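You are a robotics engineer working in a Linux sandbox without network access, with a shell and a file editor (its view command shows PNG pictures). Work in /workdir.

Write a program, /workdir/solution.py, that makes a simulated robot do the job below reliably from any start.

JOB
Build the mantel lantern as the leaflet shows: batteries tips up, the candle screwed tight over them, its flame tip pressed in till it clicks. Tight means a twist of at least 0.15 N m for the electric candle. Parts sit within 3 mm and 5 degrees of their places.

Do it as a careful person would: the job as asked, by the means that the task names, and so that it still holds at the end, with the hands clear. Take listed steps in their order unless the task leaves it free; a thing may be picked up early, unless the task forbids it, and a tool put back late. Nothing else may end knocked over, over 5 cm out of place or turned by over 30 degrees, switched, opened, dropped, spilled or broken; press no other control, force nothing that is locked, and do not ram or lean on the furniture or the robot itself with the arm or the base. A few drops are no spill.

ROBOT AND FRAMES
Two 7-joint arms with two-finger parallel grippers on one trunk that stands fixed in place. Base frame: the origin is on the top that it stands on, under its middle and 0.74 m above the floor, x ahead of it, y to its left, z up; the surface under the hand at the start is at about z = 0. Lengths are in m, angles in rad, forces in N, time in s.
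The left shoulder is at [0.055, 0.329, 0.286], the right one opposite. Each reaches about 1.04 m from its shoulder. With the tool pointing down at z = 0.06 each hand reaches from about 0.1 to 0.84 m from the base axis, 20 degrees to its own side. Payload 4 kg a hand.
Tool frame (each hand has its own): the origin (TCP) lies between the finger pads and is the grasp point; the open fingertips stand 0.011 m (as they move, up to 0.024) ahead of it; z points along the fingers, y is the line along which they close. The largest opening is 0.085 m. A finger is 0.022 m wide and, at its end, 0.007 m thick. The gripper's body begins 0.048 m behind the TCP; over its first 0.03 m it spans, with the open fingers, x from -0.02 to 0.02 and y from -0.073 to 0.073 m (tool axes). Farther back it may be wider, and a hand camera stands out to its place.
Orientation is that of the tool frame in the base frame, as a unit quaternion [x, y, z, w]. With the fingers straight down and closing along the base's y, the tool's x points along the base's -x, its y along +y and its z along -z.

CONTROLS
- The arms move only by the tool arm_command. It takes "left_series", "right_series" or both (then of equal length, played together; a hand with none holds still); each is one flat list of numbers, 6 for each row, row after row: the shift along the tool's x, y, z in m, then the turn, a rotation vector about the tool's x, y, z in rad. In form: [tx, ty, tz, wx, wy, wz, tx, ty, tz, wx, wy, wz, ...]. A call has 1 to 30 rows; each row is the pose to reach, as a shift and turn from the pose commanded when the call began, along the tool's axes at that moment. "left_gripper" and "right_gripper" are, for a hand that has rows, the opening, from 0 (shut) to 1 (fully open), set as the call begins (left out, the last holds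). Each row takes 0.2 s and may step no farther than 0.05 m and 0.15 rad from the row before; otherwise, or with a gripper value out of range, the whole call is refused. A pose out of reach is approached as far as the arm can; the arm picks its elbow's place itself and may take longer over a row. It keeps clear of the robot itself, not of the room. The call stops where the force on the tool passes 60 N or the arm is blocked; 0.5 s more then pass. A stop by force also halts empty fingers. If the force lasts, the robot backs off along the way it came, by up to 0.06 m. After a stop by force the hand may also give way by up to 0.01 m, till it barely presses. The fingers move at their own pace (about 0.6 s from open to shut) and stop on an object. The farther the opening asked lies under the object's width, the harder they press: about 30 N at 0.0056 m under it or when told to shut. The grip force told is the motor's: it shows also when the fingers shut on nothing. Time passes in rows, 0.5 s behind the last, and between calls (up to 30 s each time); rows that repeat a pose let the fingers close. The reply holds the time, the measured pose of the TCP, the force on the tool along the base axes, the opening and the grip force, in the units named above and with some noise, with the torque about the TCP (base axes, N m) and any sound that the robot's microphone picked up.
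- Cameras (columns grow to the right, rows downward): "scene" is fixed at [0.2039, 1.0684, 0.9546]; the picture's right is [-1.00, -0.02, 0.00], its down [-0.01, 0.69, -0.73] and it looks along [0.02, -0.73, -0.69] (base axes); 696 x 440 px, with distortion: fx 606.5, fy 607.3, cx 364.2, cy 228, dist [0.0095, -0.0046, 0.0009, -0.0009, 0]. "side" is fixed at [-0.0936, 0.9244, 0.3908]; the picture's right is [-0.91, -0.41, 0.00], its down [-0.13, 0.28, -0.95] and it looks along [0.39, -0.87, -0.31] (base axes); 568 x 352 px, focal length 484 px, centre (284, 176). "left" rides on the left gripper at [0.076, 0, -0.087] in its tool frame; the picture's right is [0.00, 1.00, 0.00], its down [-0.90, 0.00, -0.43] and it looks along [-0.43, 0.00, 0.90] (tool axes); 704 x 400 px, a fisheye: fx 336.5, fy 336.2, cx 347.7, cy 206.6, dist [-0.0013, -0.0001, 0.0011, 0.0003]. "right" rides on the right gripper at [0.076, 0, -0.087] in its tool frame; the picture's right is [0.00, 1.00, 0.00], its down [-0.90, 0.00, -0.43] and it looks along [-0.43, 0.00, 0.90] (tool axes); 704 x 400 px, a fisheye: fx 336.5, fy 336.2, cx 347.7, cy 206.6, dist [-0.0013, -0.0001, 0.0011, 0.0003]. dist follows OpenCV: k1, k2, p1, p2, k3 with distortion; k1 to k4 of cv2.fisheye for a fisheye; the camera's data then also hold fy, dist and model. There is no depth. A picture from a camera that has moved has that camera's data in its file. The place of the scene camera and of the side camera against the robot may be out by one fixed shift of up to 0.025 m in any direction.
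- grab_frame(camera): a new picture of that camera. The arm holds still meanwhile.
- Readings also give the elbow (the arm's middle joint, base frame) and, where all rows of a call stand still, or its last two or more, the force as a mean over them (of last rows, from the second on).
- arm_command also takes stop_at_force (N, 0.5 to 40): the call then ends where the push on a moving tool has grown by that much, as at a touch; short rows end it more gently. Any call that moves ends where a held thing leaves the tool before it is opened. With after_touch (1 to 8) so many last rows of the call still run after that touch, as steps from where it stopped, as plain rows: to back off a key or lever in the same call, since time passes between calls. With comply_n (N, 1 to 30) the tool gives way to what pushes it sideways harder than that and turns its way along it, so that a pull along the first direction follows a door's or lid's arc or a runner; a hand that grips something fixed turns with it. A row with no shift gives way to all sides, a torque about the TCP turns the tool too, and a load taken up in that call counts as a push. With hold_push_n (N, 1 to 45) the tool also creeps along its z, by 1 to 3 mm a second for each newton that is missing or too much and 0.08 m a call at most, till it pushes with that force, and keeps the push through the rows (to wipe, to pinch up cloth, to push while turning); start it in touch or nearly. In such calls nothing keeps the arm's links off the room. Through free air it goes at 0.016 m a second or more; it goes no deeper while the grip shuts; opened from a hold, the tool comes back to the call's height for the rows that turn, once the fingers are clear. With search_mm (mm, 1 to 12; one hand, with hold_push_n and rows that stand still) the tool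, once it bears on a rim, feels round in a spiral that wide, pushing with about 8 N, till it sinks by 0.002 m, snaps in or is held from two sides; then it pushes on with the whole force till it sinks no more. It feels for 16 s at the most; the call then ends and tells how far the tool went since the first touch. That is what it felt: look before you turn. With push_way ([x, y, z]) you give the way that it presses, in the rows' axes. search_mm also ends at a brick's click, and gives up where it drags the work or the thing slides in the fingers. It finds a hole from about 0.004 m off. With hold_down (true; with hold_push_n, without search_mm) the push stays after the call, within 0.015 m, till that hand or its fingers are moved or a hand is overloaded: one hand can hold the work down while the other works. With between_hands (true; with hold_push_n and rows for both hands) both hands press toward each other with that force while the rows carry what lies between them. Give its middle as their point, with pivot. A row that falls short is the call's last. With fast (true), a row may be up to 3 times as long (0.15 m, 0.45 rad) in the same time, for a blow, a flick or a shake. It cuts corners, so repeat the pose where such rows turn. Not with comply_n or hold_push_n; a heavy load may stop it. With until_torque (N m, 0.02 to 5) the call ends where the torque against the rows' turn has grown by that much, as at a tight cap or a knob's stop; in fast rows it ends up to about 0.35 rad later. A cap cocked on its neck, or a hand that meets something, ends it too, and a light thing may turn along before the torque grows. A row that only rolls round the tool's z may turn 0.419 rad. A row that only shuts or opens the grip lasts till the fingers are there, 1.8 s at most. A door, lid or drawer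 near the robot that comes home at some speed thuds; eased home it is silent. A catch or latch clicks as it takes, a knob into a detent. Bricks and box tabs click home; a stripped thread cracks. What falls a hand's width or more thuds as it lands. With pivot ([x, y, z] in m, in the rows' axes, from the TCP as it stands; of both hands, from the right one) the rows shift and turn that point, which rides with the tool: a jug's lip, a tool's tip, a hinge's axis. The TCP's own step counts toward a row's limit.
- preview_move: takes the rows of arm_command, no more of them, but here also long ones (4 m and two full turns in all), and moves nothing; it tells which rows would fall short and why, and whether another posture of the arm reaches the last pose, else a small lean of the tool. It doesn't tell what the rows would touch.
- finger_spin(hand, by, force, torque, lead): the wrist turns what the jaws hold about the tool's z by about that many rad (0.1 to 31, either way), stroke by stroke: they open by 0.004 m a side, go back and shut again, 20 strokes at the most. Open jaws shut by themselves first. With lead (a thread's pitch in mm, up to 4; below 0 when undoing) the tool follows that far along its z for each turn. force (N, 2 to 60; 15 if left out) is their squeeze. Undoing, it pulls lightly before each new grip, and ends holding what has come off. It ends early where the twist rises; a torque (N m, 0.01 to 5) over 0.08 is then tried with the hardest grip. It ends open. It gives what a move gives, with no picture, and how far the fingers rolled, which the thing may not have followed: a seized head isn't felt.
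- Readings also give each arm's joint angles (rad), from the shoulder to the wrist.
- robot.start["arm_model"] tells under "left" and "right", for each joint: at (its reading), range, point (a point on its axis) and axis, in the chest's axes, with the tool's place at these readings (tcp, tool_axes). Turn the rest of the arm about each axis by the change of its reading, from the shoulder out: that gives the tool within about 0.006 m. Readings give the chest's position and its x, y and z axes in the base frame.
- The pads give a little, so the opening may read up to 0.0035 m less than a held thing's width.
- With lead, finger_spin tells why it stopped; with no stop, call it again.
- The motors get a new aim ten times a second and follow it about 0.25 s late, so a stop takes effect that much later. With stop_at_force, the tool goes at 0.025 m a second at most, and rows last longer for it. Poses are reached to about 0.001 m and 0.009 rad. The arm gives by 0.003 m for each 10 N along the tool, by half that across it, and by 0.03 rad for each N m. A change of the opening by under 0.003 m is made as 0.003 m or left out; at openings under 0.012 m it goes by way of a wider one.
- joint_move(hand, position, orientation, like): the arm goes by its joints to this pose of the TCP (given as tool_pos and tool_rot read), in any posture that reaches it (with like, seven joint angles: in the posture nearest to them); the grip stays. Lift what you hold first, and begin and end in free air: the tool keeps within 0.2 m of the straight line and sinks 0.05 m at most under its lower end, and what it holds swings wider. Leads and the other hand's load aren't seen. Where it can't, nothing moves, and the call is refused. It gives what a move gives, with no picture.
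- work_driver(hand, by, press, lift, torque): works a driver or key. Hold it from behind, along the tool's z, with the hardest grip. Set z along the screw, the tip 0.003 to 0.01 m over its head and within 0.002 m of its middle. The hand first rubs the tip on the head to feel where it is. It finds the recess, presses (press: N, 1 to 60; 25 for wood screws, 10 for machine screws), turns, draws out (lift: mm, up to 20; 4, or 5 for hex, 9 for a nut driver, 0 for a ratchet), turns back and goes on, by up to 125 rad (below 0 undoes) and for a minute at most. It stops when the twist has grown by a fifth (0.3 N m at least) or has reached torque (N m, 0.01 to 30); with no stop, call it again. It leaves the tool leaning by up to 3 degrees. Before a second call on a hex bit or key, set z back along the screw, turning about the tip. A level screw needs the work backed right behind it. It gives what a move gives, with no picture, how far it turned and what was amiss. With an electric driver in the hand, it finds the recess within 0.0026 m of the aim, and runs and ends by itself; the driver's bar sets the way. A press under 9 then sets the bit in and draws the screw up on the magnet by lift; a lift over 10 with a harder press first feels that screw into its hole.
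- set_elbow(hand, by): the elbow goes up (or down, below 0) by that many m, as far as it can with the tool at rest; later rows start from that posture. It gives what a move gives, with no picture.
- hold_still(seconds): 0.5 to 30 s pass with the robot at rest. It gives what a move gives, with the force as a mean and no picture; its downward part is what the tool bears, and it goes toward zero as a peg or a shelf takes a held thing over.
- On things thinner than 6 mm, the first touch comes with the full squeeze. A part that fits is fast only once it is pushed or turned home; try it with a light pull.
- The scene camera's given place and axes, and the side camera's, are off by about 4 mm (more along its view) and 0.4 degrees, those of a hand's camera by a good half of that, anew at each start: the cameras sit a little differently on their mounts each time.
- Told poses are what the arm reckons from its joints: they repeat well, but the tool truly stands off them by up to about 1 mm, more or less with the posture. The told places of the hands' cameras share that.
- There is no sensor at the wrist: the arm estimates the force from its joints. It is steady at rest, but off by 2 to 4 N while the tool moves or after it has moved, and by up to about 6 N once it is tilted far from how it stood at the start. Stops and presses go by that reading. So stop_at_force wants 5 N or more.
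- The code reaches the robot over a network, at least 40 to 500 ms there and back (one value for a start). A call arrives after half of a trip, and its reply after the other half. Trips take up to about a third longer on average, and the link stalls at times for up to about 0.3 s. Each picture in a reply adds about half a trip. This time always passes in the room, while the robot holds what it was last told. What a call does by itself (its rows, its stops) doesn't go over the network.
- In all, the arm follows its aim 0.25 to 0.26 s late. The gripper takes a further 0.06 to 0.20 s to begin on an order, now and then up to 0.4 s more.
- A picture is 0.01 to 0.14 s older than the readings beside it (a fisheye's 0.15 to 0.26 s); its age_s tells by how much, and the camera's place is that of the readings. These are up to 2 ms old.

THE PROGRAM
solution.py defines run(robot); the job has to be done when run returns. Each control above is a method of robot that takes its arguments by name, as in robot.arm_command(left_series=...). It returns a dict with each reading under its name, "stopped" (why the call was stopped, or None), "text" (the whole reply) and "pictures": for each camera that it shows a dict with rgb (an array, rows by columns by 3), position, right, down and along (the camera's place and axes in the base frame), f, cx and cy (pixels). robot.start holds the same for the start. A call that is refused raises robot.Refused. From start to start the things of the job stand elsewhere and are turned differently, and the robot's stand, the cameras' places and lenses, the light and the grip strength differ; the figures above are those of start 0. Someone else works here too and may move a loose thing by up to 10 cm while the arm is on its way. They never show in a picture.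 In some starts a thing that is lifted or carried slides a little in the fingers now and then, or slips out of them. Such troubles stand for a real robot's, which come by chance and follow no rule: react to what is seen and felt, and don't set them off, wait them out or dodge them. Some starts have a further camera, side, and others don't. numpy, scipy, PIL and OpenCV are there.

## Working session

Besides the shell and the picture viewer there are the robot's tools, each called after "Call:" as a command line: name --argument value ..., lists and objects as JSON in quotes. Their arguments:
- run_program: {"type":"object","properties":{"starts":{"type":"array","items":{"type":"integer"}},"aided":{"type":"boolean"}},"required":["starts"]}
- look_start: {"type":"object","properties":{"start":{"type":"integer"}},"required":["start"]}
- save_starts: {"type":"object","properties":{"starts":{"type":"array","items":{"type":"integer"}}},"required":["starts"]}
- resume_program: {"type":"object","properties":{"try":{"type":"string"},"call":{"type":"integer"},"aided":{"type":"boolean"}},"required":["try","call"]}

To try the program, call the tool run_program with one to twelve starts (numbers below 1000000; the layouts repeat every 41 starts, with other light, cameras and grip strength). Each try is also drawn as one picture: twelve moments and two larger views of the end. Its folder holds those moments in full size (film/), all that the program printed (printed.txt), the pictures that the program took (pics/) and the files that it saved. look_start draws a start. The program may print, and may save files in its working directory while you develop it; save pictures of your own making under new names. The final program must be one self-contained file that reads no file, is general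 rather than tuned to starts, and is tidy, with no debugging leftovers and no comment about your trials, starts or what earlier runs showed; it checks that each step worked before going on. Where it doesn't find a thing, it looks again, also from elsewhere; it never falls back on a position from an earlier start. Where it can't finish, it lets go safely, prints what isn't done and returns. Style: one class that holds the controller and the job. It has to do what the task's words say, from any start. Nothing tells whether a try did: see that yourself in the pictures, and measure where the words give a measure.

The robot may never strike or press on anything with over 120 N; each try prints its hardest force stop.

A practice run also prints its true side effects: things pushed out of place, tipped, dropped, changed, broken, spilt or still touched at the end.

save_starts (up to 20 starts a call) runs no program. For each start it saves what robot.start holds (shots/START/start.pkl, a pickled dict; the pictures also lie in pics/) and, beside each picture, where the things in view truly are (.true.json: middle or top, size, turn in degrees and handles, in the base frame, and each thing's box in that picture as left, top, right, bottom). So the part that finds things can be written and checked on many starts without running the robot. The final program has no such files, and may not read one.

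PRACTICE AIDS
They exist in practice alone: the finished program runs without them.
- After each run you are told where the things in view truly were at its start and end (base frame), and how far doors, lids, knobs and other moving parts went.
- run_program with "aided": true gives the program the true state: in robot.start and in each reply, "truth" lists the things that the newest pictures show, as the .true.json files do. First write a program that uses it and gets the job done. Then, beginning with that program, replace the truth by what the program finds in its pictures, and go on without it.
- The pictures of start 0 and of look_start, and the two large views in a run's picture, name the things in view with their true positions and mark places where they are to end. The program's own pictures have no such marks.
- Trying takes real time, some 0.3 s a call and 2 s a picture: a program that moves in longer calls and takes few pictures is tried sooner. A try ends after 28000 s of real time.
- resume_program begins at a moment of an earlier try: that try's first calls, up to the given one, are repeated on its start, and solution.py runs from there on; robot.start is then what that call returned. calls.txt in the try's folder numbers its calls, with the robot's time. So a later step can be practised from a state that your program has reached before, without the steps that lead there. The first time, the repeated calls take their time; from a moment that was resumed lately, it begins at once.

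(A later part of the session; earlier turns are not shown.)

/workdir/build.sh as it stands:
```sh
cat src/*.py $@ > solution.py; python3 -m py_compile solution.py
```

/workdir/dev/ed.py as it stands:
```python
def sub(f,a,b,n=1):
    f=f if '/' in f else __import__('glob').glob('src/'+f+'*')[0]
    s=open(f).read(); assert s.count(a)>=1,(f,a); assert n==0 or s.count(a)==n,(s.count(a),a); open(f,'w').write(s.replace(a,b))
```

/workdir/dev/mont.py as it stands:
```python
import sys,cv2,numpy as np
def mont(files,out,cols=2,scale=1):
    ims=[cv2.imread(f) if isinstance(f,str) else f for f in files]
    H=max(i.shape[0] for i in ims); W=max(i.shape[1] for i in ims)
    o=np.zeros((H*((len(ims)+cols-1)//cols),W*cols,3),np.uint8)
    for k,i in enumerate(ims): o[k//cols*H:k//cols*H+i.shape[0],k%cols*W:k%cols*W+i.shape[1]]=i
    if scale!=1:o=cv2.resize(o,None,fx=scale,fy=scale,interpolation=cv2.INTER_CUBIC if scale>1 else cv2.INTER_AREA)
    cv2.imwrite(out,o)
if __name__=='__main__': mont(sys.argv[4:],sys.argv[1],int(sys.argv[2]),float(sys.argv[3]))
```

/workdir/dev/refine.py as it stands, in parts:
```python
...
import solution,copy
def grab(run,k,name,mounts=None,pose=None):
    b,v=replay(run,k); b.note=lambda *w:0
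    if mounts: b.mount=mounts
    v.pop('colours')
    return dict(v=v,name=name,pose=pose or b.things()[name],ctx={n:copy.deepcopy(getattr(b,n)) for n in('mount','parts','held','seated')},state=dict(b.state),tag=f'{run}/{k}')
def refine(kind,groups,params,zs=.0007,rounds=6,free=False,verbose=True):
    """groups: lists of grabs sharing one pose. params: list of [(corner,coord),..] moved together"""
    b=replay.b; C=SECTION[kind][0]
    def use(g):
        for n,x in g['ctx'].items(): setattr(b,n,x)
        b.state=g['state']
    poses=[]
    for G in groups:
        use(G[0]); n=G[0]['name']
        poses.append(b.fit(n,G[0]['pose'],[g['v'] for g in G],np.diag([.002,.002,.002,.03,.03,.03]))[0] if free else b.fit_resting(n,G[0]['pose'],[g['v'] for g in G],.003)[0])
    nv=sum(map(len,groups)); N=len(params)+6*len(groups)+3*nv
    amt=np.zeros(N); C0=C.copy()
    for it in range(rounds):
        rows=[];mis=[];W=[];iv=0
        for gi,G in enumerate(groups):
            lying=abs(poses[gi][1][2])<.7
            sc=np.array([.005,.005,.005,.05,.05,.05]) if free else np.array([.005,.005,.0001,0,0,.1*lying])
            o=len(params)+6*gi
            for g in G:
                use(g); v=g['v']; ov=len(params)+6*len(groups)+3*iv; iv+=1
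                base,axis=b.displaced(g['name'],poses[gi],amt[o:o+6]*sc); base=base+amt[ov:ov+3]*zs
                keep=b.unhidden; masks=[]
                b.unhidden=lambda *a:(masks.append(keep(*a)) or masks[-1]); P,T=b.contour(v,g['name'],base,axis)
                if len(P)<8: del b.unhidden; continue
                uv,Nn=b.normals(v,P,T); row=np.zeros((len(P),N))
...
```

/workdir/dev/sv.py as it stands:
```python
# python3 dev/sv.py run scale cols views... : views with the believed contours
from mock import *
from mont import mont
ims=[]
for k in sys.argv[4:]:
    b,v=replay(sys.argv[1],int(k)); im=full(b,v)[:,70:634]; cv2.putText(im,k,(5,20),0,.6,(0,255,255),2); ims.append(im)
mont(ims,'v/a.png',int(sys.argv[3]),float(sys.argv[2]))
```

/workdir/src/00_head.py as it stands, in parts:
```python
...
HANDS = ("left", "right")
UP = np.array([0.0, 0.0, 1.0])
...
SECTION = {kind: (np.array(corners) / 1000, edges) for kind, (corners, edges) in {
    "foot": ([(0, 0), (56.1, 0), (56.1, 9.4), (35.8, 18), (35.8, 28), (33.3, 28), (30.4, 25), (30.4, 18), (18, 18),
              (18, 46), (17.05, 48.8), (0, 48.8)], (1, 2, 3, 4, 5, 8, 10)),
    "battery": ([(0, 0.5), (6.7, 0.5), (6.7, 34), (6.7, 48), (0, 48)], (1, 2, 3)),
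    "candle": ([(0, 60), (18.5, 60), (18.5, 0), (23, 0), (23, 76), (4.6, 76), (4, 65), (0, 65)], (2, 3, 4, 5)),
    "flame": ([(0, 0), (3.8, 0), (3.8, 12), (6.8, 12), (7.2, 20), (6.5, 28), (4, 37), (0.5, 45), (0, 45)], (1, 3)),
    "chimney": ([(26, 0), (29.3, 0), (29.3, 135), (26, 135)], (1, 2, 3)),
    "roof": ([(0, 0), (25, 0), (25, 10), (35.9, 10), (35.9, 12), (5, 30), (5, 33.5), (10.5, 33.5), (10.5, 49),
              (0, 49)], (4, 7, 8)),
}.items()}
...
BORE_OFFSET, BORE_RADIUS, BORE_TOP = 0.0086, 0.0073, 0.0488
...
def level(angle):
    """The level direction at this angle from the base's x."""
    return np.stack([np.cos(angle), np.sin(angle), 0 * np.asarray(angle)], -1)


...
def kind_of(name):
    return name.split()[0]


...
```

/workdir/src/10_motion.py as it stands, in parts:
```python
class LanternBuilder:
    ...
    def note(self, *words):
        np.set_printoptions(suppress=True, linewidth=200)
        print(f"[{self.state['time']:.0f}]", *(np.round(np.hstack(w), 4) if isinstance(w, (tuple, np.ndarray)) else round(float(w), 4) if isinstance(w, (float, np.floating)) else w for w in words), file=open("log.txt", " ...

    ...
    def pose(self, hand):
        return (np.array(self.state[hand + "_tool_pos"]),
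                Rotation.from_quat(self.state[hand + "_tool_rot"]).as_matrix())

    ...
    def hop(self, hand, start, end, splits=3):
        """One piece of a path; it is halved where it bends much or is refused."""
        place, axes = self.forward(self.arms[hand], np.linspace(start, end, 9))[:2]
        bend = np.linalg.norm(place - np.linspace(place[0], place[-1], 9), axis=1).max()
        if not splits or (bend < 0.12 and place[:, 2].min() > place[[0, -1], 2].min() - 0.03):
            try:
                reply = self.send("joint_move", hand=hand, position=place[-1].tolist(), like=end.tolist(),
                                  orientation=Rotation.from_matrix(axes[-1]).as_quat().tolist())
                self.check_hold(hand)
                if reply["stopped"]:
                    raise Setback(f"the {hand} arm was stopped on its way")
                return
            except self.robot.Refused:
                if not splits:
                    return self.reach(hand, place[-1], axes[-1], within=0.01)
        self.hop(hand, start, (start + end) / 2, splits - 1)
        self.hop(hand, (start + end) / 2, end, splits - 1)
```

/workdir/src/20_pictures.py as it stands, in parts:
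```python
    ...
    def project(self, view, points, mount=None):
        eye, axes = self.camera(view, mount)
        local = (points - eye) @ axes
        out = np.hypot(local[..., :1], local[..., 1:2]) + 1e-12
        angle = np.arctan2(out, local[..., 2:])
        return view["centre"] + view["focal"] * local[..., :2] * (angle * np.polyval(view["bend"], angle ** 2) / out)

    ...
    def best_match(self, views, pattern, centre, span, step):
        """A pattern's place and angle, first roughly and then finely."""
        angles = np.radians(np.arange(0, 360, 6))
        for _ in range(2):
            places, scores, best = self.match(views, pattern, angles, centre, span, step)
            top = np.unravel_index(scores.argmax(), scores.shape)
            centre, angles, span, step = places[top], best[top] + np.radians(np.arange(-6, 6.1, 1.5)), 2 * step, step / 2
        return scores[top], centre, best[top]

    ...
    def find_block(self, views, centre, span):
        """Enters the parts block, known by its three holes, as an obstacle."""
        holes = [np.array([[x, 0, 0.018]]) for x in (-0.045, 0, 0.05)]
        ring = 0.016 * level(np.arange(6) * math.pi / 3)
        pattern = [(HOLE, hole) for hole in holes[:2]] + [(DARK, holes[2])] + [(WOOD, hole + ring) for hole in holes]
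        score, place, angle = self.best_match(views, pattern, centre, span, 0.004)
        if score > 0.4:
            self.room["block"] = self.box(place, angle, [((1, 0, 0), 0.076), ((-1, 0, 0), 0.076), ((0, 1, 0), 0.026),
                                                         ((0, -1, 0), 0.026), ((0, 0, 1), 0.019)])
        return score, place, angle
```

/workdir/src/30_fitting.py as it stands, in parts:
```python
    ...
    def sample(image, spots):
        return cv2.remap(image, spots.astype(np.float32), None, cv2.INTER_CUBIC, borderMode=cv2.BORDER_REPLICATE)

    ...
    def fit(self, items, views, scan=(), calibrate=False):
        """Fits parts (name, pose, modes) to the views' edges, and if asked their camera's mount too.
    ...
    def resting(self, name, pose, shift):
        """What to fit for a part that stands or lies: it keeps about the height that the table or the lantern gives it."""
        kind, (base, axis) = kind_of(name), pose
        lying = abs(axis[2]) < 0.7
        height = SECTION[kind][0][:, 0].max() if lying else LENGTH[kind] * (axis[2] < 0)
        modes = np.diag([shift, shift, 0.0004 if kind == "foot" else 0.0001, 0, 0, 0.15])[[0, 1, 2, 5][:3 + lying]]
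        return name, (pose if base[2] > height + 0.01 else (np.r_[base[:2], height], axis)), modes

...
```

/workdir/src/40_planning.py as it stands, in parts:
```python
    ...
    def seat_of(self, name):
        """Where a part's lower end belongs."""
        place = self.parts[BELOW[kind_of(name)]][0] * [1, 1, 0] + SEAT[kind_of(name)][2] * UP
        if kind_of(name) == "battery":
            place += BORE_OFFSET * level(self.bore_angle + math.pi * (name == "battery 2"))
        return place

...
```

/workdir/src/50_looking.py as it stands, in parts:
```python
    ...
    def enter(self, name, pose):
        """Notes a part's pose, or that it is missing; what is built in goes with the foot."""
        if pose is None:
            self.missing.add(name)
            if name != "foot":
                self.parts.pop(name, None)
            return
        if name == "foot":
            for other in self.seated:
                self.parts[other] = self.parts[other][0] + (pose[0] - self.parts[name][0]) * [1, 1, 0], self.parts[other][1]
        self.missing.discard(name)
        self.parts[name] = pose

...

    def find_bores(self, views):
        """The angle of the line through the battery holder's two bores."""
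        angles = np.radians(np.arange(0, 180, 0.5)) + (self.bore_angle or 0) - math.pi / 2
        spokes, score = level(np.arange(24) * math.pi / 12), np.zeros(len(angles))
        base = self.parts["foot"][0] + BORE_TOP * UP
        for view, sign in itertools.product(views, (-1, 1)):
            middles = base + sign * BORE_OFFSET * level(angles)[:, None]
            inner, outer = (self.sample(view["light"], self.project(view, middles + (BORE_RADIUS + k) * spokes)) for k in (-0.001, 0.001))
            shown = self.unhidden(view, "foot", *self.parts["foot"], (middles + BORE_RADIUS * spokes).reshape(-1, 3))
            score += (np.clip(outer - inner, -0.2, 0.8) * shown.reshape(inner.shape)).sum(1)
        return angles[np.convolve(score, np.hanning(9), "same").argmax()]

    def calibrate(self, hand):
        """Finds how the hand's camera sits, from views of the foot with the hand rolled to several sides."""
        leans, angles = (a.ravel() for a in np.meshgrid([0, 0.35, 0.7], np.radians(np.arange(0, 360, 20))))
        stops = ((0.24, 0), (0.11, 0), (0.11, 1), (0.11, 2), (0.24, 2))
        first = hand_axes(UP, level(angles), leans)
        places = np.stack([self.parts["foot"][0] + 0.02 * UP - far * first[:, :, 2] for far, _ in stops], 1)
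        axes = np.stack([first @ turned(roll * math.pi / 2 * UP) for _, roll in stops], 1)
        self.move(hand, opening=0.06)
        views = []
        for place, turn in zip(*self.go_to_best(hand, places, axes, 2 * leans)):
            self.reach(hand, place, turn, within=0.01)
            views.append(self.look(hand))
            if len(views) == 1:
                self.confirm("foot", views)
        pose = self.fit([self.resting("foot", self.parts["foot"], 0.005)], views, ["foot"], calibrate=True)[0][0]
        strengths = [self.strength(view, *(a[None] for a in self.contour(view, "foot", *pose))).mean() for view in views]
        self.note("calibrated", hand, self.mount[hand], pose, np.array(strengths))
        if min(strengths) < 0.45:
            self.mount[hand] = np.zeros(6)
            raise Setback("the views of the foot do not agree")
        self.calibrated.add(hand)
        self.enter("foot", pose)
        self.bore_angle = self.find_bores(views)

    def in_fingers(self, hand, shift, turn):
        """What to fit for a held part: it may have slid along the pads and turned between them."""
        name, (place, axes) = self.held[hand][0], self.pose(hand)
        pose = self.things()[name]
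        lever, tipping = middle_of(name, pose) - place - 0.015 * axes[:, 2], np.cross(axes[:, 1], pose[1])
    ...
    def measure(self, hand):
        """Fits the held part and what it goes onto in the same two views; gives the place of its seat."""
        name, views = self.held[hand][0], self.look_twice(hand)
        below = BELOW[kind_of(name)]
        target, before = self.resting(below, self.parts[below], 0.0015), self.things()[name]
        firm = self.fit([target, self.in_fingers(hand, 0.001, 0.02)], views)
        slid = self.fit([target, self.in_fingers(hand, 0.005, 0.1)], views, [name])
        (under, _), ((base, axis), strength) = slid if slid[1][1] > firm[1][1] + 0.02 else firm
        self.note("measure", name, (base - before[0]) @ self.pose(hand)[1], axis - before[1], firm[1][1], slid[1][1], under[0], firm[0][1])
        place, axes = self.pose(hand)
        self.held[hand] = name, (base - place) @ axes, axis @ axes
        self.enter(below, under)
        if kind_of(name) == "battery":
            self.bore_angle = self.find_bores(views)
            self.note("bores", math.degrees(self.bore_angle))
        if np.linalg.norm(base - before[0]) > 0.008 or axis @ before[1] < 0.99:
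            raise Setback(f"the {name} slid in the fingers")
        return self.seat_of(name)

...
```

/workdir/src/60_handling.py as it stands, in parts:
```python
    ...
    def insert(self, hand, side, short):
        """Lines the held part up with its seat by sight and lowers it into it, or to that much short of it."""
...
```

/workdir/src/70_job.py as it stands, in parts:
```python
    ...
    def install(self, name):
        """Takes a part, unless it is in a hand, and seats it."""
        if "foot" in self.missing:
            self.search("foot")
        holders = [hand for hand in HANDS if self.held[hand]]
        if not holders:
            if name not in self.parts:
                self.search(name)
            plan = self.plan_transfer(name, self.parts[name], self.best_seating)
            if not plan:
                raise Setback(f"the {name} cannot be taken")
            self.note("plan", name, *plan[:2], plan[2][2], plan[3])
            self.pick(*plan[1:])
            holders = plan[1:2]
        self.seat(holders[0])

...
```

```bash
cd /workdir && cat > dev/lg.sh <<'E'
# dev/lg.sh RUN [from-pattern] : the log without the chatter
sed -n "/${2:-plan }/,\$p" runs/$1*/log.txt | sed 's/stopped in row \([0-9]*\).*tool got/STOP\1/; s/  */ /g; s/\[ /[/g; s/ \]/]/g; s/ -\?0\. -\?0\. 1\.\]/]/; s/\([ [-]\)0\./\1./g' | awk '/\] view /{printf "v%s ",$3; next} /refit foot/{if(!ENVIRON["F"])next} {print}' | cut -c1-260
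E
chmod +x dev/lg.sh; dev/lg.sh 018
```

```text
[97] plan battery 1 1.9633 left [. . -1.] [.5 -.866 .]
v17 [114] refit battery 1 [.5537 -.0307 -.] .7297 .7614
v18 [116] refit battery 1 [.5538 -.0304 -.] .7227 .7511
[120] grasp None [-.0003 .0003 -.0006]
[139] watcher right [-.2763 -. .1798] 2.3389 .1057 .9848
v19 v20 [143] measure battery 1 [.0003 -.0003 .0012] [-.0022 .0077 -.] .7313 .7319 [.449 -.0126 .] .691
[143] bores 81.5
[150] lower battery 1 .0535 [.4502 -.0032 .0543] None [1.4 -.1 .6]
v21 v22 [152] measure battery 1 [.0001 -. .0002] [.001 .0032 .] .6925 .6926 [.4489 -.0125 .] .6567
[152] bores 81.0
[159] lower battery 1 .0425 [.4502 -.0035 .0421] None [-.3 .7 -.1]
[162] lower battery 1 .018 [.4507 -.0041 .0185] None [.8 1. .3]
v23 v24 [166] inspect battery 1 [.0005 -.0004 -.0013] [-.0026 .0124 .9999] .7393 .7424
[166] plan battery 2 3.1052 left [.2588 . -.9659] [.9135 -.4067 .]
v25 [181] refit battery 2 [.7603 -.0625 -.] .6188 .2169
v26 [184] refit battery 2 [.7604 -.0625 -.] .5354 .2032
[188] grasp None [-.0002 -.0001 -.0009]
[201] watcher right [-.2669 .0715 .1798] 2.3646 .1009 -.9962
v27 v28 [211] measure battery 2 [-.0006 .0003 .0011] [-.0028 -.0002 -.] .709 .7112 [.4488 -.0121 .0002] .6798
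[211] bores 76.0
[217] lower battery 2 .0535 [.4464 -.0201 .0524] None [.1 . -.8]
v29 v30 [219] measure battery 2 [-.0003 .0002 .0006] [-.0037 .0013 .] .6822 .6568 [.4488 -.0123 .0001] .6613
[219] bores 87.0
v31 v32 [226] measure battery 2 [.0003 -.0003 -.0003] [.0057 -.0051 -.0001] .6968 .6838 [.4488 -.0123 .] .6542
[226] bores 88.0
[231] lower battery 2 .0425 [.4481 -.0211 .0431] None [-.2 1.7 .]
[234] lower battery 2 .018 [.4477 -.0212 .0186] None [-1.8 1.3 2.]
v33 v34 [239] inspect battery 2 [-.0002 -.0004 -.0012] [-.0148 .0017 .9999] .6221 .6099
[239] plan candle .8509 left [.8192 . -.5736] [. -. -1.]
v35 [249] refit candle [.5638 .2404 .023 .2464 .9692 .] .6635 .5717
v36 [251] refit candle [.5639 .2406 .023 .2281 .9736 .] .5149 .4844
[254] grasp None [-.0002 .0002 .0001]
[258] watcher right [-.1835 .1059 .1544] 1.9507 .1042 1.0
v37 v38 [271] measure candle [-.0015 .0001 .0017] [-.0001 -.0107 -.0001] .6633 .6617 [.4484 -.013 .0001] .6244
[278] lower candle .0535 [.4478 -.0137 .0532] None [-.1 .8 -.7]
v39 v40 [280] measure candle [-.0002 -.0002 .0004] [-.0021 .0019 .] .668 .6682 [.4485 -.0133 .] .6283
[286] lower candle .0425 [.4487 -.0135 .0422] None [. .6 .1]
[288] lower candle .022 [.4484 -.0135 .0229] None [-.6 .3 1.6]
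v41 v42 [293] inspect candle [.0001 -. -.0017] [-.0018 -.003 1.] .7348 .7343
[300] watcher left [.0715 .2669 .1738] 3.245 .1121 .866
v43 v44 [312] inspect candle [-.0004 -.0001 -.0025] [.014 .0029 .9999] .8199 .82
[316] [.49 .71 -.309 1.607 .262 .869 2.501]
[374] : 12.357
strokes: 6
stopped: the twist at the wrist rose to the torque asked for [.4482 -.0131 .092] .461 {'stopped': 'the twist at the wrist rose to the torque asked for', 'time': 374.5, 'fingers rolled': 12.357, 'strokes': 6, 'pictures': {}}
v45 v46 [378] inspect candle [.0002 .0003 -.0059] [-.0048 -.0053 1.] .8315 .832
[378] plan flame 2.17 left [.9976 . -.0698] [-. . -1.]
[386] Setback: the right hand did not get to its pose
[386] plan flame 2.3992 left [.9976 . -.0698] [-. . -1.]
v47 [396] refit flame [.6299 -.0244 .0072 -.0286 -.9996 .] .1087 .0466
[396] refit flame [.6238 -.0887 .0072 -.1404 -.9901 .] .7456 1.0011
[396] Setback: the flame is not where it was
```

```bash
cd /workdir && tail -22 runs/018_start4/calls.txt | cut -c1-330; python3 dev/sv.py 018 0.9 3 19 27 28 29 39 45
```

```text
192 310.2 s joint_move
193 311.1 s arm_command
194 311.2 s grab_frame
195 312.2 s arm_command
196 312.3 s grab_frame
197 314.1 s arm_command
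198 316.2 s arm_command
199 374.5 s finger_spin
200 375.7 s arm_command
201 376.6 s arm_command
202 376.7 s grab_frame
203 377.7 s arm_command
204 377.8 s grab_frame
205 380.5 s arm_command
206 383.1 s joint_move
207 384.9 s joint_move
208 386.2 s arm_command
209 387.9 s arm_command
210 390.0 s joint_move
211 394.8 s joint_move
212 395.7 s arm_command
213 395.8 s grab_frame
```

View /workdir/v/a.png

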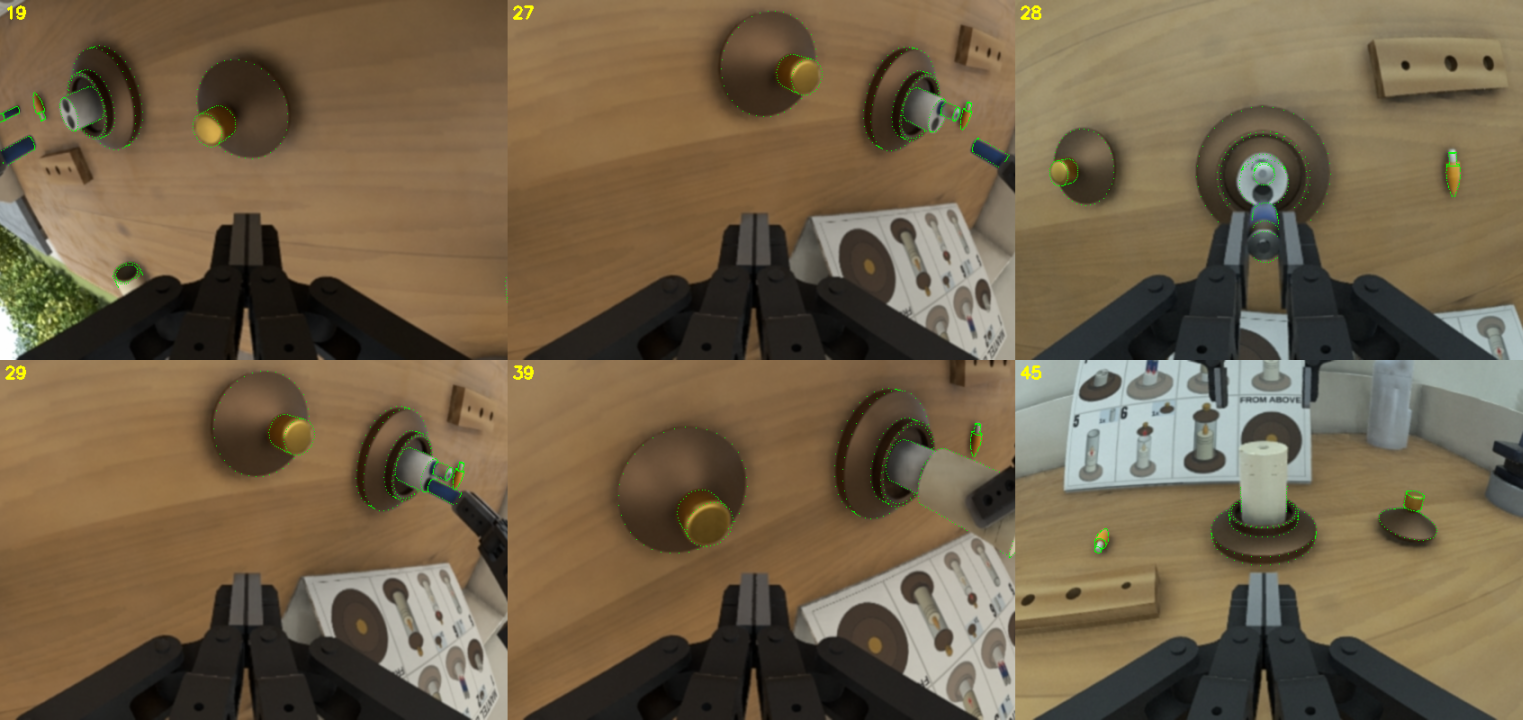

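```bash
cd /workdir && python3 - <<'E'
import sys; sys.path.insert(0,'dev')
from ed import sub
sub('dev/refine.py',"poses.append(b.fit(n,G[0]['pose'],[g['v'] for g in G],np.diag([.002,.002,.002,.03,.03,.03]))[0] if free else b.fit_resting(n,G[0]['pose'],[g['v'] for g in G],.003)[0])",
"poses.append(b.fit([(n,G[0]['pose'],np.diag([.002,.002,.002,.03,.03,.03])) if G[0]['free'] else b.resting(n,G[0]['pose'],.003)],[g['v'] for g in G],[n])[0][0])")
sub('dev/refine.py',"if free else np.array([.005","if G[0]['free'] else np.array([.005")
sub('dev/refine.py',"def grab(run,k,name,mounts=None,pose=None):","def grab(run,k,name,mounts=None,pose=None,foot=None):")
sub('dev/refine.py',"    v.pop('colours')\n","""    v.pop('colours')
    if foot is not None:
        n,p,m=b.resting('foot',b.parts['foot'],.002); m[2]*=2.5; v['eye']=v['eye']-(b.fit([(n,p,m)],[v])[0][0][0]-foot)
""")
sub('dev/refine.py',"return dict(v=v,","return dict(free=name not in b.parts,v=v,")
E
cat > dev/u4.py <<'E'
from refine import *
F=np.array([.448,-.0125,0]); R='018'
def seat(k): return F+k*.0086*level(np.radians(81))+.02*UP,UP
G=[[grab(R,k,'battery 1',None,seat(1),F) for k in(23,24,27,28,33,34,37)],[grab(R,k,'battery 2',None,seat(-1),F) for k in(33,34,37)]]
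G+=[[grab(R,k,n,None,None,F) for k in(j,j+1)] for j,n in((19,'battery 1'),(21,'battery 1'),(27,'battery 2'),(29,'battery 2'),(31,'battery 2'))]
G+=[[grab(R,k,'battery 1') for k in(17,18,19)][:2],[grab(R,k,'battery 2') for k in(19,21,23)]]
refine('battery',G,[[(1,0),(2,0),(3,0)],[(0,1),(1,1)],[(2,1)],[(3,1),(4,1)]],zs=.0004)
SECTION['candle']=(np.array([(0, 60), (18.5, 60), (18.5, 0), (23, 0), (23, 74),(22.5,75), (4.2, 75), (4, 65), (0, 65)])/1000, (2, 3, 5, 6))
G=[[grab(R,k,'candle',None,(F+.024*UP,UP),F) for k in(41,42,43,44)],[grab(R,k,'candle',None,(F+.02*UP,UP),F) for k in(45,46)]]
G+=[[grab(R,k,'candle',None,None,F) for k in(j,j+1)] for j in(37,39)]+[[grab(R,k,'candle') for k in(35,36,1,2,3)]]
refine('candle',G,[[(3,0),(4,0)],[(2,1),(3,1)],[(5,0)],[(5,1)],[(6,0)],[(6,1)]],zs=.0004)
G=[[grab(R,k,'roof',None,None,F) for k in(19,20,21,22,27,28,29,37,39,41,43,45,46)]]
refine('roof',G,[[(3,0),(4,0)],[(4,1)],[(7,0),(8,0)],[(7,1),(6,1)],[(8,1),(9,1)]])
G=[[grab(R,k,'foot',None,(F,UP)) for k in(7,8,9,10,12,13,14,15,19,20,21,22,23,24,27,37,41,45)]]
refine('foot',G,[[(1,0),(2,0)],[(2,1)],[(3,0),(4,0)],[(3,1)],[(4,1),(5,1)],[(5,0)],[(8,0),(9,0)],[(10,0)],[(10,1),(11,1)],[(7,1),(8,1)]])
E
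python3 dev/u4.py
```

```text
battery median miss 0.245
   [(1, 0), (2, 0), (3, 0)] 6.7 -> 6.78 +- 0.02
   [(0, 1), (1, 1)] 0.5 -> -0.29 +- 0.26
   [(2, 1)] 34.0 -> 33.06 +- 0.2
   [(3, 1), (4, 1)] 48.0 -> 46.82 +- 0.19
view dz [-0.2 -0.   0.1  0.   0.  -0.1 -0.1 -0.2  0.2 -0.2 -0.1  0.1  0.   0.  -0.1  0.1 -0.1  0.1 -0.1  0.1 -0.1  0.1 -0.   0.   0. ]Traceback (most recent call last):
  File "/workdir/dev/u4.py", line 10, in <module>
    G+=[[grab(R,k,'candle',None,None,F) for k in(j,j+1)] for j in(37,39)]+[[grab(R,k,'candle') for k in(35,36,1,2,3)]]
                                                                            ~~~~^^^^^^^^^^^^^^
  File "/workdir/dev/refine.py", line 10, in grab
    return dict(free=name not in b.parts,v=v,name=name,pose=pose or b.things()[name],ctx={n:copy.deepcopy(getattr(b,n)) for n in('mount','parts','held','seated')},state=dict(b.state),tag=f'{run}/{k}')
                                                                    ~~~~~~~~~~^^^^^^
KeyError: 'candle'
```

```bash
cd /workdir && sed -i "s/for k in(35,36,1,2,3)/for k in(35,36)/; s/^refine('battery'/#refine('battery'/" dev/u4.py && python3 dev/u4.py
```

```text
candle median miss 0.169
   [(3, 0), (4, 0)] 23.0 -> 22.86 +- 0.04
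   [(2, 1), (3, 1)] 0.0 -> -0.42 +- 0.33
   [(5, 0)] 22.5 -> 22.65 +- 0.05
   [(5, 1)] 75.0 -> 75.36 +- 0.27
   [(6, 0)] 4.2 -> 4.09 +- 0.02
   [(6, 1)] 75.0 -> 74.11 +- 0.27
view dz [-0.2 -0.  -0.  -0.1  0.   0.1  0.  -0.  -0.1  0.1 -1.2 -1.3]
roof median miss 0.209
   [(3, 0), (4, 0)] 35.9 -> 36.11 +- 0.06
   [(4, 1)] 12.0 -> 10.51 +- 0.27
   [(7, 0), (8, 0)] 10.5 -> 10.79 +- 0.03
   [(7, 1), (6, 1)] 33.5 -> 32.61 +- 0.26
   [(8, 1), (9, 1)] 49.0 -> 47.02 +- 0.24
view dz [-0.   0.  -0.1  0.2 -0.3 -0.8 -0.5 -0.7 -0.7 -0.6 -0.1 -0.1 -0.7]
foot median miss 0.243
   [(1, 0), (2, 0)] 56.1 -> 55.86 +- 0.05
   [(2, 1)] 9.4 -> 9.54 +- 0.12
   [(3, 0), (4, 0)] 35.8 -> 35.71 +- 0.04
   [(3, 1)] 18.0 -> 18.27 +- 0.12
   [(4, 1), (5, 1)] 28.0 -> 27.71 +- 0.11
   [(5, 0)] 33.3 -> 33.24 +- 0.04
   [(8, 0), (9, 0)] 18.0 -> 18.09 +- 0.03
   [(10, 0)] 17.05 -> 17.06 +- 0.03
   [(10, 1), (11, 1)] 48.8 -> 48.45 +- 0.12
   [(7, 1), (8, 1)] 18.0 -> 18.7 +- 0.18
view dz [ 0.9  1.2  1.   1.1 -0.4 -1.5 -1.6 -1.7  0.6  0.7  0.7  1.   0.7  1.   1.1  1.5  1.5  2. ]
```

```bash
cd /workdir && python3 - <<'E'
import sys; sys.path.insert(0,'dev')
from ed import sub
sub('00','[(0, 0.5), (6.7, 0.5), (6.7, 34), (6.7, 48), (0, 48)]','[(0, 0), (6.8, 0), (6.8, 33.2), (6.8, 47), (0, 47)]')
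sub('00','[(0, 60), (18.5, 60), (18.5, 0), (23, 0), (23, 76), (4.6, 76), (4, 65), (0, 65)]','[(0, 50), (18.5, 50), (18.5, 0), (22.9, 0), (22.8, 75.5), (4.1, 74.3), (4, 65), (0, 65)]')
sub('00','''(35.9, 10), (35.9, 12), (5, 30), (5, 33.5), (10.5, 33.5), (10.5, 49),
              (0, 49)]''','''(36, 10), (36, 11), (5, 30), (5, 33), (10.8, 33), (10.8, 47.3),
              (0, 47.3)]''')
sub('00','(56.1, 0), (56.1, 9.4), (35.8, 18), (35.8, 28), (33.3, 28)','(56, 0), (56, 9.5), (35.8, 18), (35.8, 28), (33.3, 28)')
sub('00','(17.05, 48.8), (0, 48.8)','(17.05, 48.6), (0, 48.6)')
s=open('src/50_looking.py').read()
a=s.index('    def find_bores'); b=s.index('    def calibrate')
s=s[:a]+'''    def find_bores(self, views):
        """The angle from the holder's middle to the first battery's bore, by the dark discs of the empty ones."""
        angles, spokes = np.radians(np.arange(-5, 365, 0.5)), level(np.arange(24) * math.pi / 12)
        base, score = self.parts["foot"][0] + BORE_TOP * UP, np.zeros(len(angles))
        for view, sign in itertools.product(views, (-1,) if "battery 1" in self.seated else (-1, 1)):
            middles = base + sign * BORE_OFFSET * level(angles)[:, None]
            inner, outer = (self.sample(view["light"], self.project(view, middles + (BORE_RADIUS + k) * spokes))
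                            for k in (-0.001, 0.001))
            score += np.clip(outer - inner, -0.2, 0.8).sum(1)
        return angles[np.convolve(score, np.hanning(9), "same").argmax()]

'''+s[b:]
open('src/50_looking.py','w').write(s)
sub('50','''        self.bore_angle = self.find_bores(views)

''','''        self.bore_angle = self.find_bores(views)
        self.note("bores", math.degrees(self.bore_angle))
        if "battery 1" in self.seated:
            self.parts["battery 1"] = self.seat_of("battery 1"), UP

''')
sub('50','''        if kind_of(name) == "battery":
            self.bore_angle = self.find_bores(views)
            self.note("bores", math.degrees(self.bore_angle))
''','')
sub('50','''            for other in self.seated:
                self.parts[other] = self.parts[other][0] + (pose[0] - self.parts[name][0]) * [1, 1, 0], self.parts[other][1]
''','''            shift = (pose[0] - self.parts.get(name, pose)[0]) * [1, 1, 0]
            for other in self.seated:
                self.parts[other] = self.parts[other][0] + shift, self.parts[other][1]
            if np.linalg.norm(shift) > 0.005:
                self.bore_angle = None
''')
sub('70','''        holders = [hand for hand in HANDS if self.held[hand]]
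''','''        holders = [hand for hand in HANDS if self.held[hand]]
        if kind_of(name) == "battery" and self.bore_angle is None:
            self.calibrate(next(hand for hand in HANDS if hand not in holders))
''')
sub('70','range(2)','range(6)')
sub('10','''            except self.robot.Refused:
''','''            except self.robot.Refused as refusal:
                self.note("refused", hand, splits, start, end, place[0], place[-1], str(refusal))
''')
E
./build.sh
```

```text
(no output)
```

Call:
run_program --starts '[4]'

```text
start 4: the program ran to its end; ended at 732 s after 541 calls; force stops 0; side effects: none; picture: runs/019_start4/film.png
truly, at the start (base frame, m): lantern foot middle [0.448, -0.013, 0.025], turned -99.0 degrees; battery middle [0.76, -0.063, 0.025], turned 175.0 degrees; battery middle [0.553, -0.031, 0.025], turned -61.0 degrees; frosted glass chimney middle [0.061, 0.168, 0.068], turned 24.0 degrees; lantern roof middle [0.284, 0.025, 0.025], turned -122.0 degrees; electric candle middle [0.574, 0.276, 0.023], turned -103.0 degrees; flame tip middle [0.629, -0.043, 0.007], turned -4.0 degrees; leaflet middle [0.52, -0.277, 0.133], turned 164.0 degrees; parts block middle [0.635, 0.06, 0.009], turned -180.0 degrees
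truly, at the end (base frame, m): lantern foot middle [0.448, -0.013, 0.025], turned -101.0 degrees; battery middle [0.45, -0.004, 0.045], turned 148.0 degrees; battery middle [0.447, -0.021, 0.045], turned -64.0 degrees; frosted glass chimney middle [0.448, -0.013, 0.088], turned -29.0 degrees; lantern roof middle [0.448, -0.013, 0.172], turned -147.0 degrees; electric candle middle [0.448, -0.013, 0.058], turned 59.0 degrees; flame tip middle [0.448, -0.013, 0.107], turned 144.0 degrees; parts block middle [0.635, 0.06, 0.009], turned -180.0 degrees; leaflet middle [0.52, -0.277, 0.133], turned 164.0 degrees
Setback: the right hand did not get to its pose
Setback: the roof did not go into its seat
Setback: the roof did not go into its seat
```

```bash
cd /workdir && grep -E "bores|refused" runs/019*/log.txt | cut -c1-500; dev/lg.sh 019 "plan candle"
```

```text
[68] bores 81.5
[96] bores 81.5
[361] refused right 2 [ 0.1745  0.101  -0.063   1.425   0.0375  1.6158  0.482 ] [-0.25   -0.4     0.      1.3     0.      2.2416  0.482 ] [ 0.4082 -0.2572  0.4091] [ 0.1401 -0.3491  0.5591] it found no way there; nothing moved
[362] refused right 1 [-0.0378 -0.1495 -0.0315  1.3625  0.0188  1.9287  0.482 ] [-0.25   -0.4     0.      1.3     0.      2.2416  0.482 ] [ 0.2913 -0.3346  0.5023] [ 0.1401 -0.3491  0.5591] it found no way there; nothing moved
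[362] refused right 0 [-0.0378 -0.1495 -0.0315  1.3625  0.0188  1.9287  0.482 ] [-0.1439 -0.2748 -0.0158  1.3312  0.0094  2.0851  0.482 ] [ 0.2913 -0.3346  0.5023] [ 0.218  -0.3506  0.5357] it found no way there; nothing moved
[211] plan candle .8438 left [.8192 . -.5736] [. -. -1.]
v37 [224] refit candle [.5654 .2411 .0228 .2192 .9757 .] .7412 .5824
v38 [226] refit candle [.5642 .241 .0228 .2373 .9714 .] .6626 .3643
[229] grasp None [-.0007 .0003 -.0005]
[240] watcher right [.1835 -.1059 .1544] 2.0304 .0996 -1.0
v39 v40 [254] measure candle [-.0015 .0001 .0013] [-.0069 -.0012 -.] .7407 .7388 [.4476 -.0126 .0002] .6565
[261] lower candle .0535 [.4478 -.0127 .0536] None [-.3 -1.3 .2]
v41 v42 [263] measure candle [.0002 .0002 .0004] [.0008 .0005 -.] .7562 .7558 [.447 -.0124 .] .626
[267] lower candle .0425 [.447 -.0124 .0428] None [1.1 -.5 -1.]
[269] lower candle .022 [.4472 -.0128 .0235] None [.3 . 3.2]
v43 v44 [274] inspect candle [.0003 . -.001] [-.0019 -.0023 1.] .7563 .7565
[280] watcher left [.0715 .2669 .1738] 3.2585 .1121 .866
v45 v46 [289] inspect candle [-.0003 -. -.001] [.0031 .001 1.] .836 .8359
[293] [.485 .707 -.314 1.609 .26 .866 2.499]
[352] : 12.374
strokes: 6
stopped: the twist at the wrist rose to the torque asked for [.4485 -.0124 .0929] .475 {'stopped': 'the twist at the wrist rose to the torque asked for', 'time': 351.7, 'fingers rolled': 12.374, 'strokes': 6, 'pictures': {}}
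v47 v48 [355] inspect candle [.0002 .0004 -.0044] [.0023 .0024 1.] .8416 .8415
[355] plan flame 2.5449 left [.9976 . -.0698] [-. . -1.]
[361] refused right 2 [.1745 .101 -.063 1.425 .0375 1.6158 .482] [-.25 -.4 . 1.3 . 2.2416 .482] [.4082 -.2572 .4091] [.1401 -.3491 .5591] it found no way there; nothing moved
[362] refused right 1 [-.0378 -.1495 -.0315 1.3625 .0188 1.9287 .482] [-.25 -.4 . 1.3 . 2.2416 .482] [.2913 -.3346 .5023] [.1401 -.3491 .5591] it found no way there; nothing moved
[362] refused right 0 [-.0378 -.1495 -.0315 1.3625 .0188 1.9287 .482] [-.1439 -.2748 -.0158 1.3312 .0094 2.0851 .482] [.2913 -.3346 .5023] [.218 -.3506 .5357] it found no way there; nothing moved
[364] Setback: the right hand did not get to its pose
[364] plan flame 2.7083 right [.9976 . -.0698] [-. . -1.]
v49 [379] refit flame [.6283 -.0217 .0072 -.004 -1. .] .7188 1.0012
v50 [381] refit flame [.6284 -.0225 .0072 -.0022 -1. .] .6825 .9275
[387] grasp None [-.0003 .0006 .0026]
[395] watcher left [.1842 .3191 .2362] 2.6255 .1166 -.9848
v51 v52 [403] measure flame [-.0006 .0002 -.0003] [-.0129 .0124 -.0002] .6538 .6545 [.4484 -.0129 .0197] .8354
[409] lower flame .1 [.448 -.0131 .1001] None [1.5 1.5 .4]
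v53 v54 [411] measure flame [-. -.0001 -.0004] [-.0054 -.0014 -.] .6769 .6765 [.4482 -.0129 .0197] .8136
[417] lower flame .089 [.448 -.0121 .0893] None [-.3 3.7 2.]
v55 v56 [422] inspect flame [-.0002 .0004 .0016] [.0079 .0083 .9999] .7198 .7214
[439] watcher right [-.2763 -. .2068] 2.6944 .11 .9659
v57 v58 [444] inspect flame [-.0016 -.0012 -.0009] [.0082 -.0052 1.] .7494 .7512
[450] [.4463 -.0127 .1544] [.4, .2, 1.0] {'stopped': "STOP18", 'pictures': {}}
[452] [.4465 -.0133 .153] [-.7, .9, 12.7] {'stopped': None, 'time': 451.8, 'heard': 'snap', 'pictures': {}}
[454] [.4468 -.0134 .1528] [-1.2, 2.1, 24.3] {'stopped': None, 'time': 453.9, 'pictures': {}}
v59 v60 [457] inspect flame [-.002 -.0017 -.0015] [.0183 .0037 .9998] .7327 .7336
[457] plan chimney .424 right [. . -1.] [-.6691 -.7431 .]
v61 [472] refit chimney [.0596 .1678 -.0001] .5848 .7971
v62 [474] refit chimney [.0593 .1677 -.0001] .5705 .825
[477] grasp None [-.0007 -. -.]
[486] watcher left [.0715 .2669 .22] 2.4579 .1114 .9816
v63 v64 [493] measure chimney [-.0002 -.0007 .0003] [.0014 .0051 -.] .6011 .6003 [.4473 -.0132 .] .6197
[501] lower chimney .032 [.4474 -.0129 .0318] None [3.7 1.5 -1.4]
v65 v66 [503] measure chimney [-.0002 . .0004] [-.0039 -.0009 -.] .7072 .7072 [.4477 -.013 .0002] .6236
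[507] lower chimney .021 [.4471 -.0133 .021] None [2.2 2.1 -.9]
[508] lower chimney .016 [.447 -.013 .019] None [.7 .5 3.4]
v67 v68 [513] inspect chimney [-.0014 -.0001 .0017] [.0041 .0023 1.] .7217 .7217
[513] plan roof 1.3916 right [. . -1.] [-.9781 -.2079 .]
v69 [524] refit roof [.2832 .0253 -.] .6876 .9552
v70 [526] refit roof [.2832 .0252 -.] .662 .9024
[530] grasp None [.0005 -.0004 -.0004]
[536] watcher left [.0548 .2046 .2054] 2.1736 .1076 .9986
v71 v72 [543] measure roof [-.0009 .0002 .0065] [-.0033 -.0001 .] .4313 .6423 [.4468 -.0128 .0197] .7194
[548] lower roof .157 [.4464 -.0126 .1567] None [1.2 2.2 -1.8]
v73 v74 [550] measure roof [-.0007 -. .] [-.0052 .0034 -.] .6081 .6171 [.4463 -.0122 .0197] .7313
[556] lower roof .146 [.4472 -.0125 .1481] None [3.8 2.2 3.8]
[558] lower roof .141 [.4474 -.0127 .1456] None [1.8 -.2 13.7]
v75 v76 [561] measure roof [-.0001 .0002 .0003] [-.0042 -.0004 -.] .606 .6253 [.4469 -.0126 .0197] .7519
[566] lower roof .146 [.4463 -.0128 .146] None [3.2 2.4 -1.7]
[567] lower roof .141 [.447 -.0115 .1457] None [1.8 .2 3.7]
v77 v78 [570] measure roof [.0001 -.0001 .0001] [.0019 .0006 .] .6015 .6137 [.4464 -.0125 .0197] .7276
[575] lower roof .146 [.4462 -.0117 .1457] None [1.8 2.8 -3.2]
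[576] lower roof .141 [.4469 -.0114 .1455] None [2.6 2.3 3.6]
v79 v80 [579] measure roof [.0005 -.0001 .0002] [.0076 -.0001 .] .5994 .6245 [.4469 -.0118 .0197] .7135
[584] lower roof .146 [.4469 -.0118 .1457] None [2.5 1.7 -3.6]
[585] lower roof .141 [.4476 -.0116 .1455] None [2.2 .2 4.]
v81 v82 [589] measure roof [-. .0002 .0001] [-.002 -.0022 -.] .6145 .6212 [.4474 -.0118 .0197] .7588
[594] lower roof .146 [.447 -.0114 .1464] None [2.9 1.5 -3.4]
[595] lower roof .141 [.4482 -.0112 .1453] None [2.1 .5 4.3]
v83 v84 [598] measure roof [-.0003 -.0001 -.0002] [-.0017 .0029 .] .6193 .6159 [.4471 -.0116 .0197] .7556
[604] lower roof .146 [.4471 -.0124 .1458] None [3.4 1.6 -3.]
[605] lower roof .141 [.4477 -.0121 .1451] None [1.9 1. 4.2]
v85 v86 [608] measure roof [.0002 .0003 -.] [.0046 -.0035 -.] .6161 .6231 [.447 -.0121 .0197] .7446
[613] lower roof .146 [.447 -.0125 .1465] None [3.7 2. -4.2]
[614] lower roof .141 [.4473 -.0123 .1453] None [1.7 .4 4.]
v87 v88 [618] measure roof [-.0004 -.0001 -.0002] [-.0042 .0023 -.] .6048 .6122 [.4467 -.0128 .0197] .7358
[623] lower roof .146 [.447 -.0123 .1462] None [.9 2.5 -3.8]
[624] lower roof .141 [.4477 -.0114 .1455] None [2.6 2.8 3.6]
[626] Setback: the roof did not go into its seat
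[627] watcher left [.0548 .2046 .2054] 2.1896 .1136 .9986
v89 v90 [630] measure roof [.0001 -.0001 -.0003] [.0006 . -.] .6333 .6373 [.4466 -.0125 .0197] .6527
[634] lower roof .157 [.446 -.0127 .1568] None [2.2 1.9 -4.2]
v91 v92 [636] measure roof [-.0002 .0001 -.0001] [-.0045 .0002 -.] .6015 .6052 [.4467 -.0128 .0197] .7226
[642] lower roof .146 [.4468 -.0126 .1461] None [3.4 1.6 -3.9]
[643] lower roof .141 [.4473 -.0119 .1457] None [2.5 3.4 5.4]
v93 v94 [646] measure roof [.0004 -. .0001] [.0025 -.0013 -.] .6316 .6173 [.4469 -.0123 .0197] .7408
[650] lower roof .146 [.4474 -.0115 .1465] None [2.1 2.9 -4.2]
[651] lower roof .141 [.4481 -.0111 .1457] None [.9 2.6 4.2]
v95 v96 [654] measure roof [-.0002 .0001 .0002] [-.0029 .0005 -.] .6085 .6198 [.4475 -.0123 .0197] .7579
[658] lower roof .146 [.4479 -.0115 .146] None [2.2 2.5 -2.2]
[660] lower roof .141 [.4481 -.011 .1457] None [1.2 2.6 6.3]
v97 v98 [663] measure roof [-. . .0001] [-.0005 .0001 -.] .6246 .6264 [.4474 -.0117 .0197] .7496
[668] lower roof .146 [.4481 -.0118 .1461] None [2.4 1.5 -3.1]
[669] lower roof .141 [.4487 -.0113 .1457] None [1.1 .8 3.8]
v99 v100 [672] measure roof [-.0002 -.0001 .] [-.0033 .0028 -.] .6041 .6203 [.4477 -.0119 .0197] .7542
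[678] lower roof .146 [.4478 -.0129 .1459] None [2.9 2.6 -2.4]
[679] lower roof .141 [.4484 -.0129 .1453] None [2.5 1.3 4.2]
v101 v102 [682] measure roof [.0002 .0001 -.0005] [.0089 -.0036 -.] .6061 .6263 [.447 -.0131 .0197] .7318
[688] lower roof .146 [.4467 -.0124 .1466] None [1.7 2.2 -3.3]
[689] lower roof .141 [.4477 -.0114 .1459] None [2.7 3. 3.9]
v103 v104 [692] measure roof [.0001 -.0001 .0001] [-.0039 .0011 -.] .6036 .6037 [.4473 -.0126 .0197] .7289
[697] lower roof .146 [.4477 -.0122 .1464] None [3.1 3.2 -2.7]
[698] lower roof .141 [.4482 -.011 .1457] None [2.7 3.5 4.7]
v105 v106 [701] measure roof [-.0002 -.0001 .0002] [-.0005 .0008 -.] .6023 .6041 [.4473 -.0127 .0197] .7541
[707] lower roof .146 [.4474 -.0129 .1464] None [.8 3.2 -4.2]
[708] lower roof .141 [.4489 -.0125 .1457] None [2.4 2.7 3.4]
[709] Setback: the roof did not go into its seat
[710] watcher left [.0548 .2046 .2054] 2.1358 .1133 .9986
v107 v108 [714] measure roof [-.0002 . -.0001] [-.0033 -.0001 -.] .6288 .6296 [.4472 -.0126 .0197] .6569
[719] lower roof .157 [.4467 -.0125 .1566] None [2.4 2. -2.3]
v109 v110 [721] measure roof [.0012 . .0067] [.0837 -.0183 -.0042] .5269 .6166 [.4464 -.0121 .0197] .7311
[726] lower roof .146 [.4463 -.012 .1461] None [1.4 1. -3.6]
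[727] lower roof .141 [.4476 -.0121 .1439] None [3.7 1.3 1.6]
v111 v112 [732] inspect roof [.0009 -.0013 .0031] [-.0201 .007 .9998] .718 .7185
```

```bash
cd /workdir && python3 dev/sv.py 019 0.9 3 51 54 57 71 109 111
```

```text
(no output)
```

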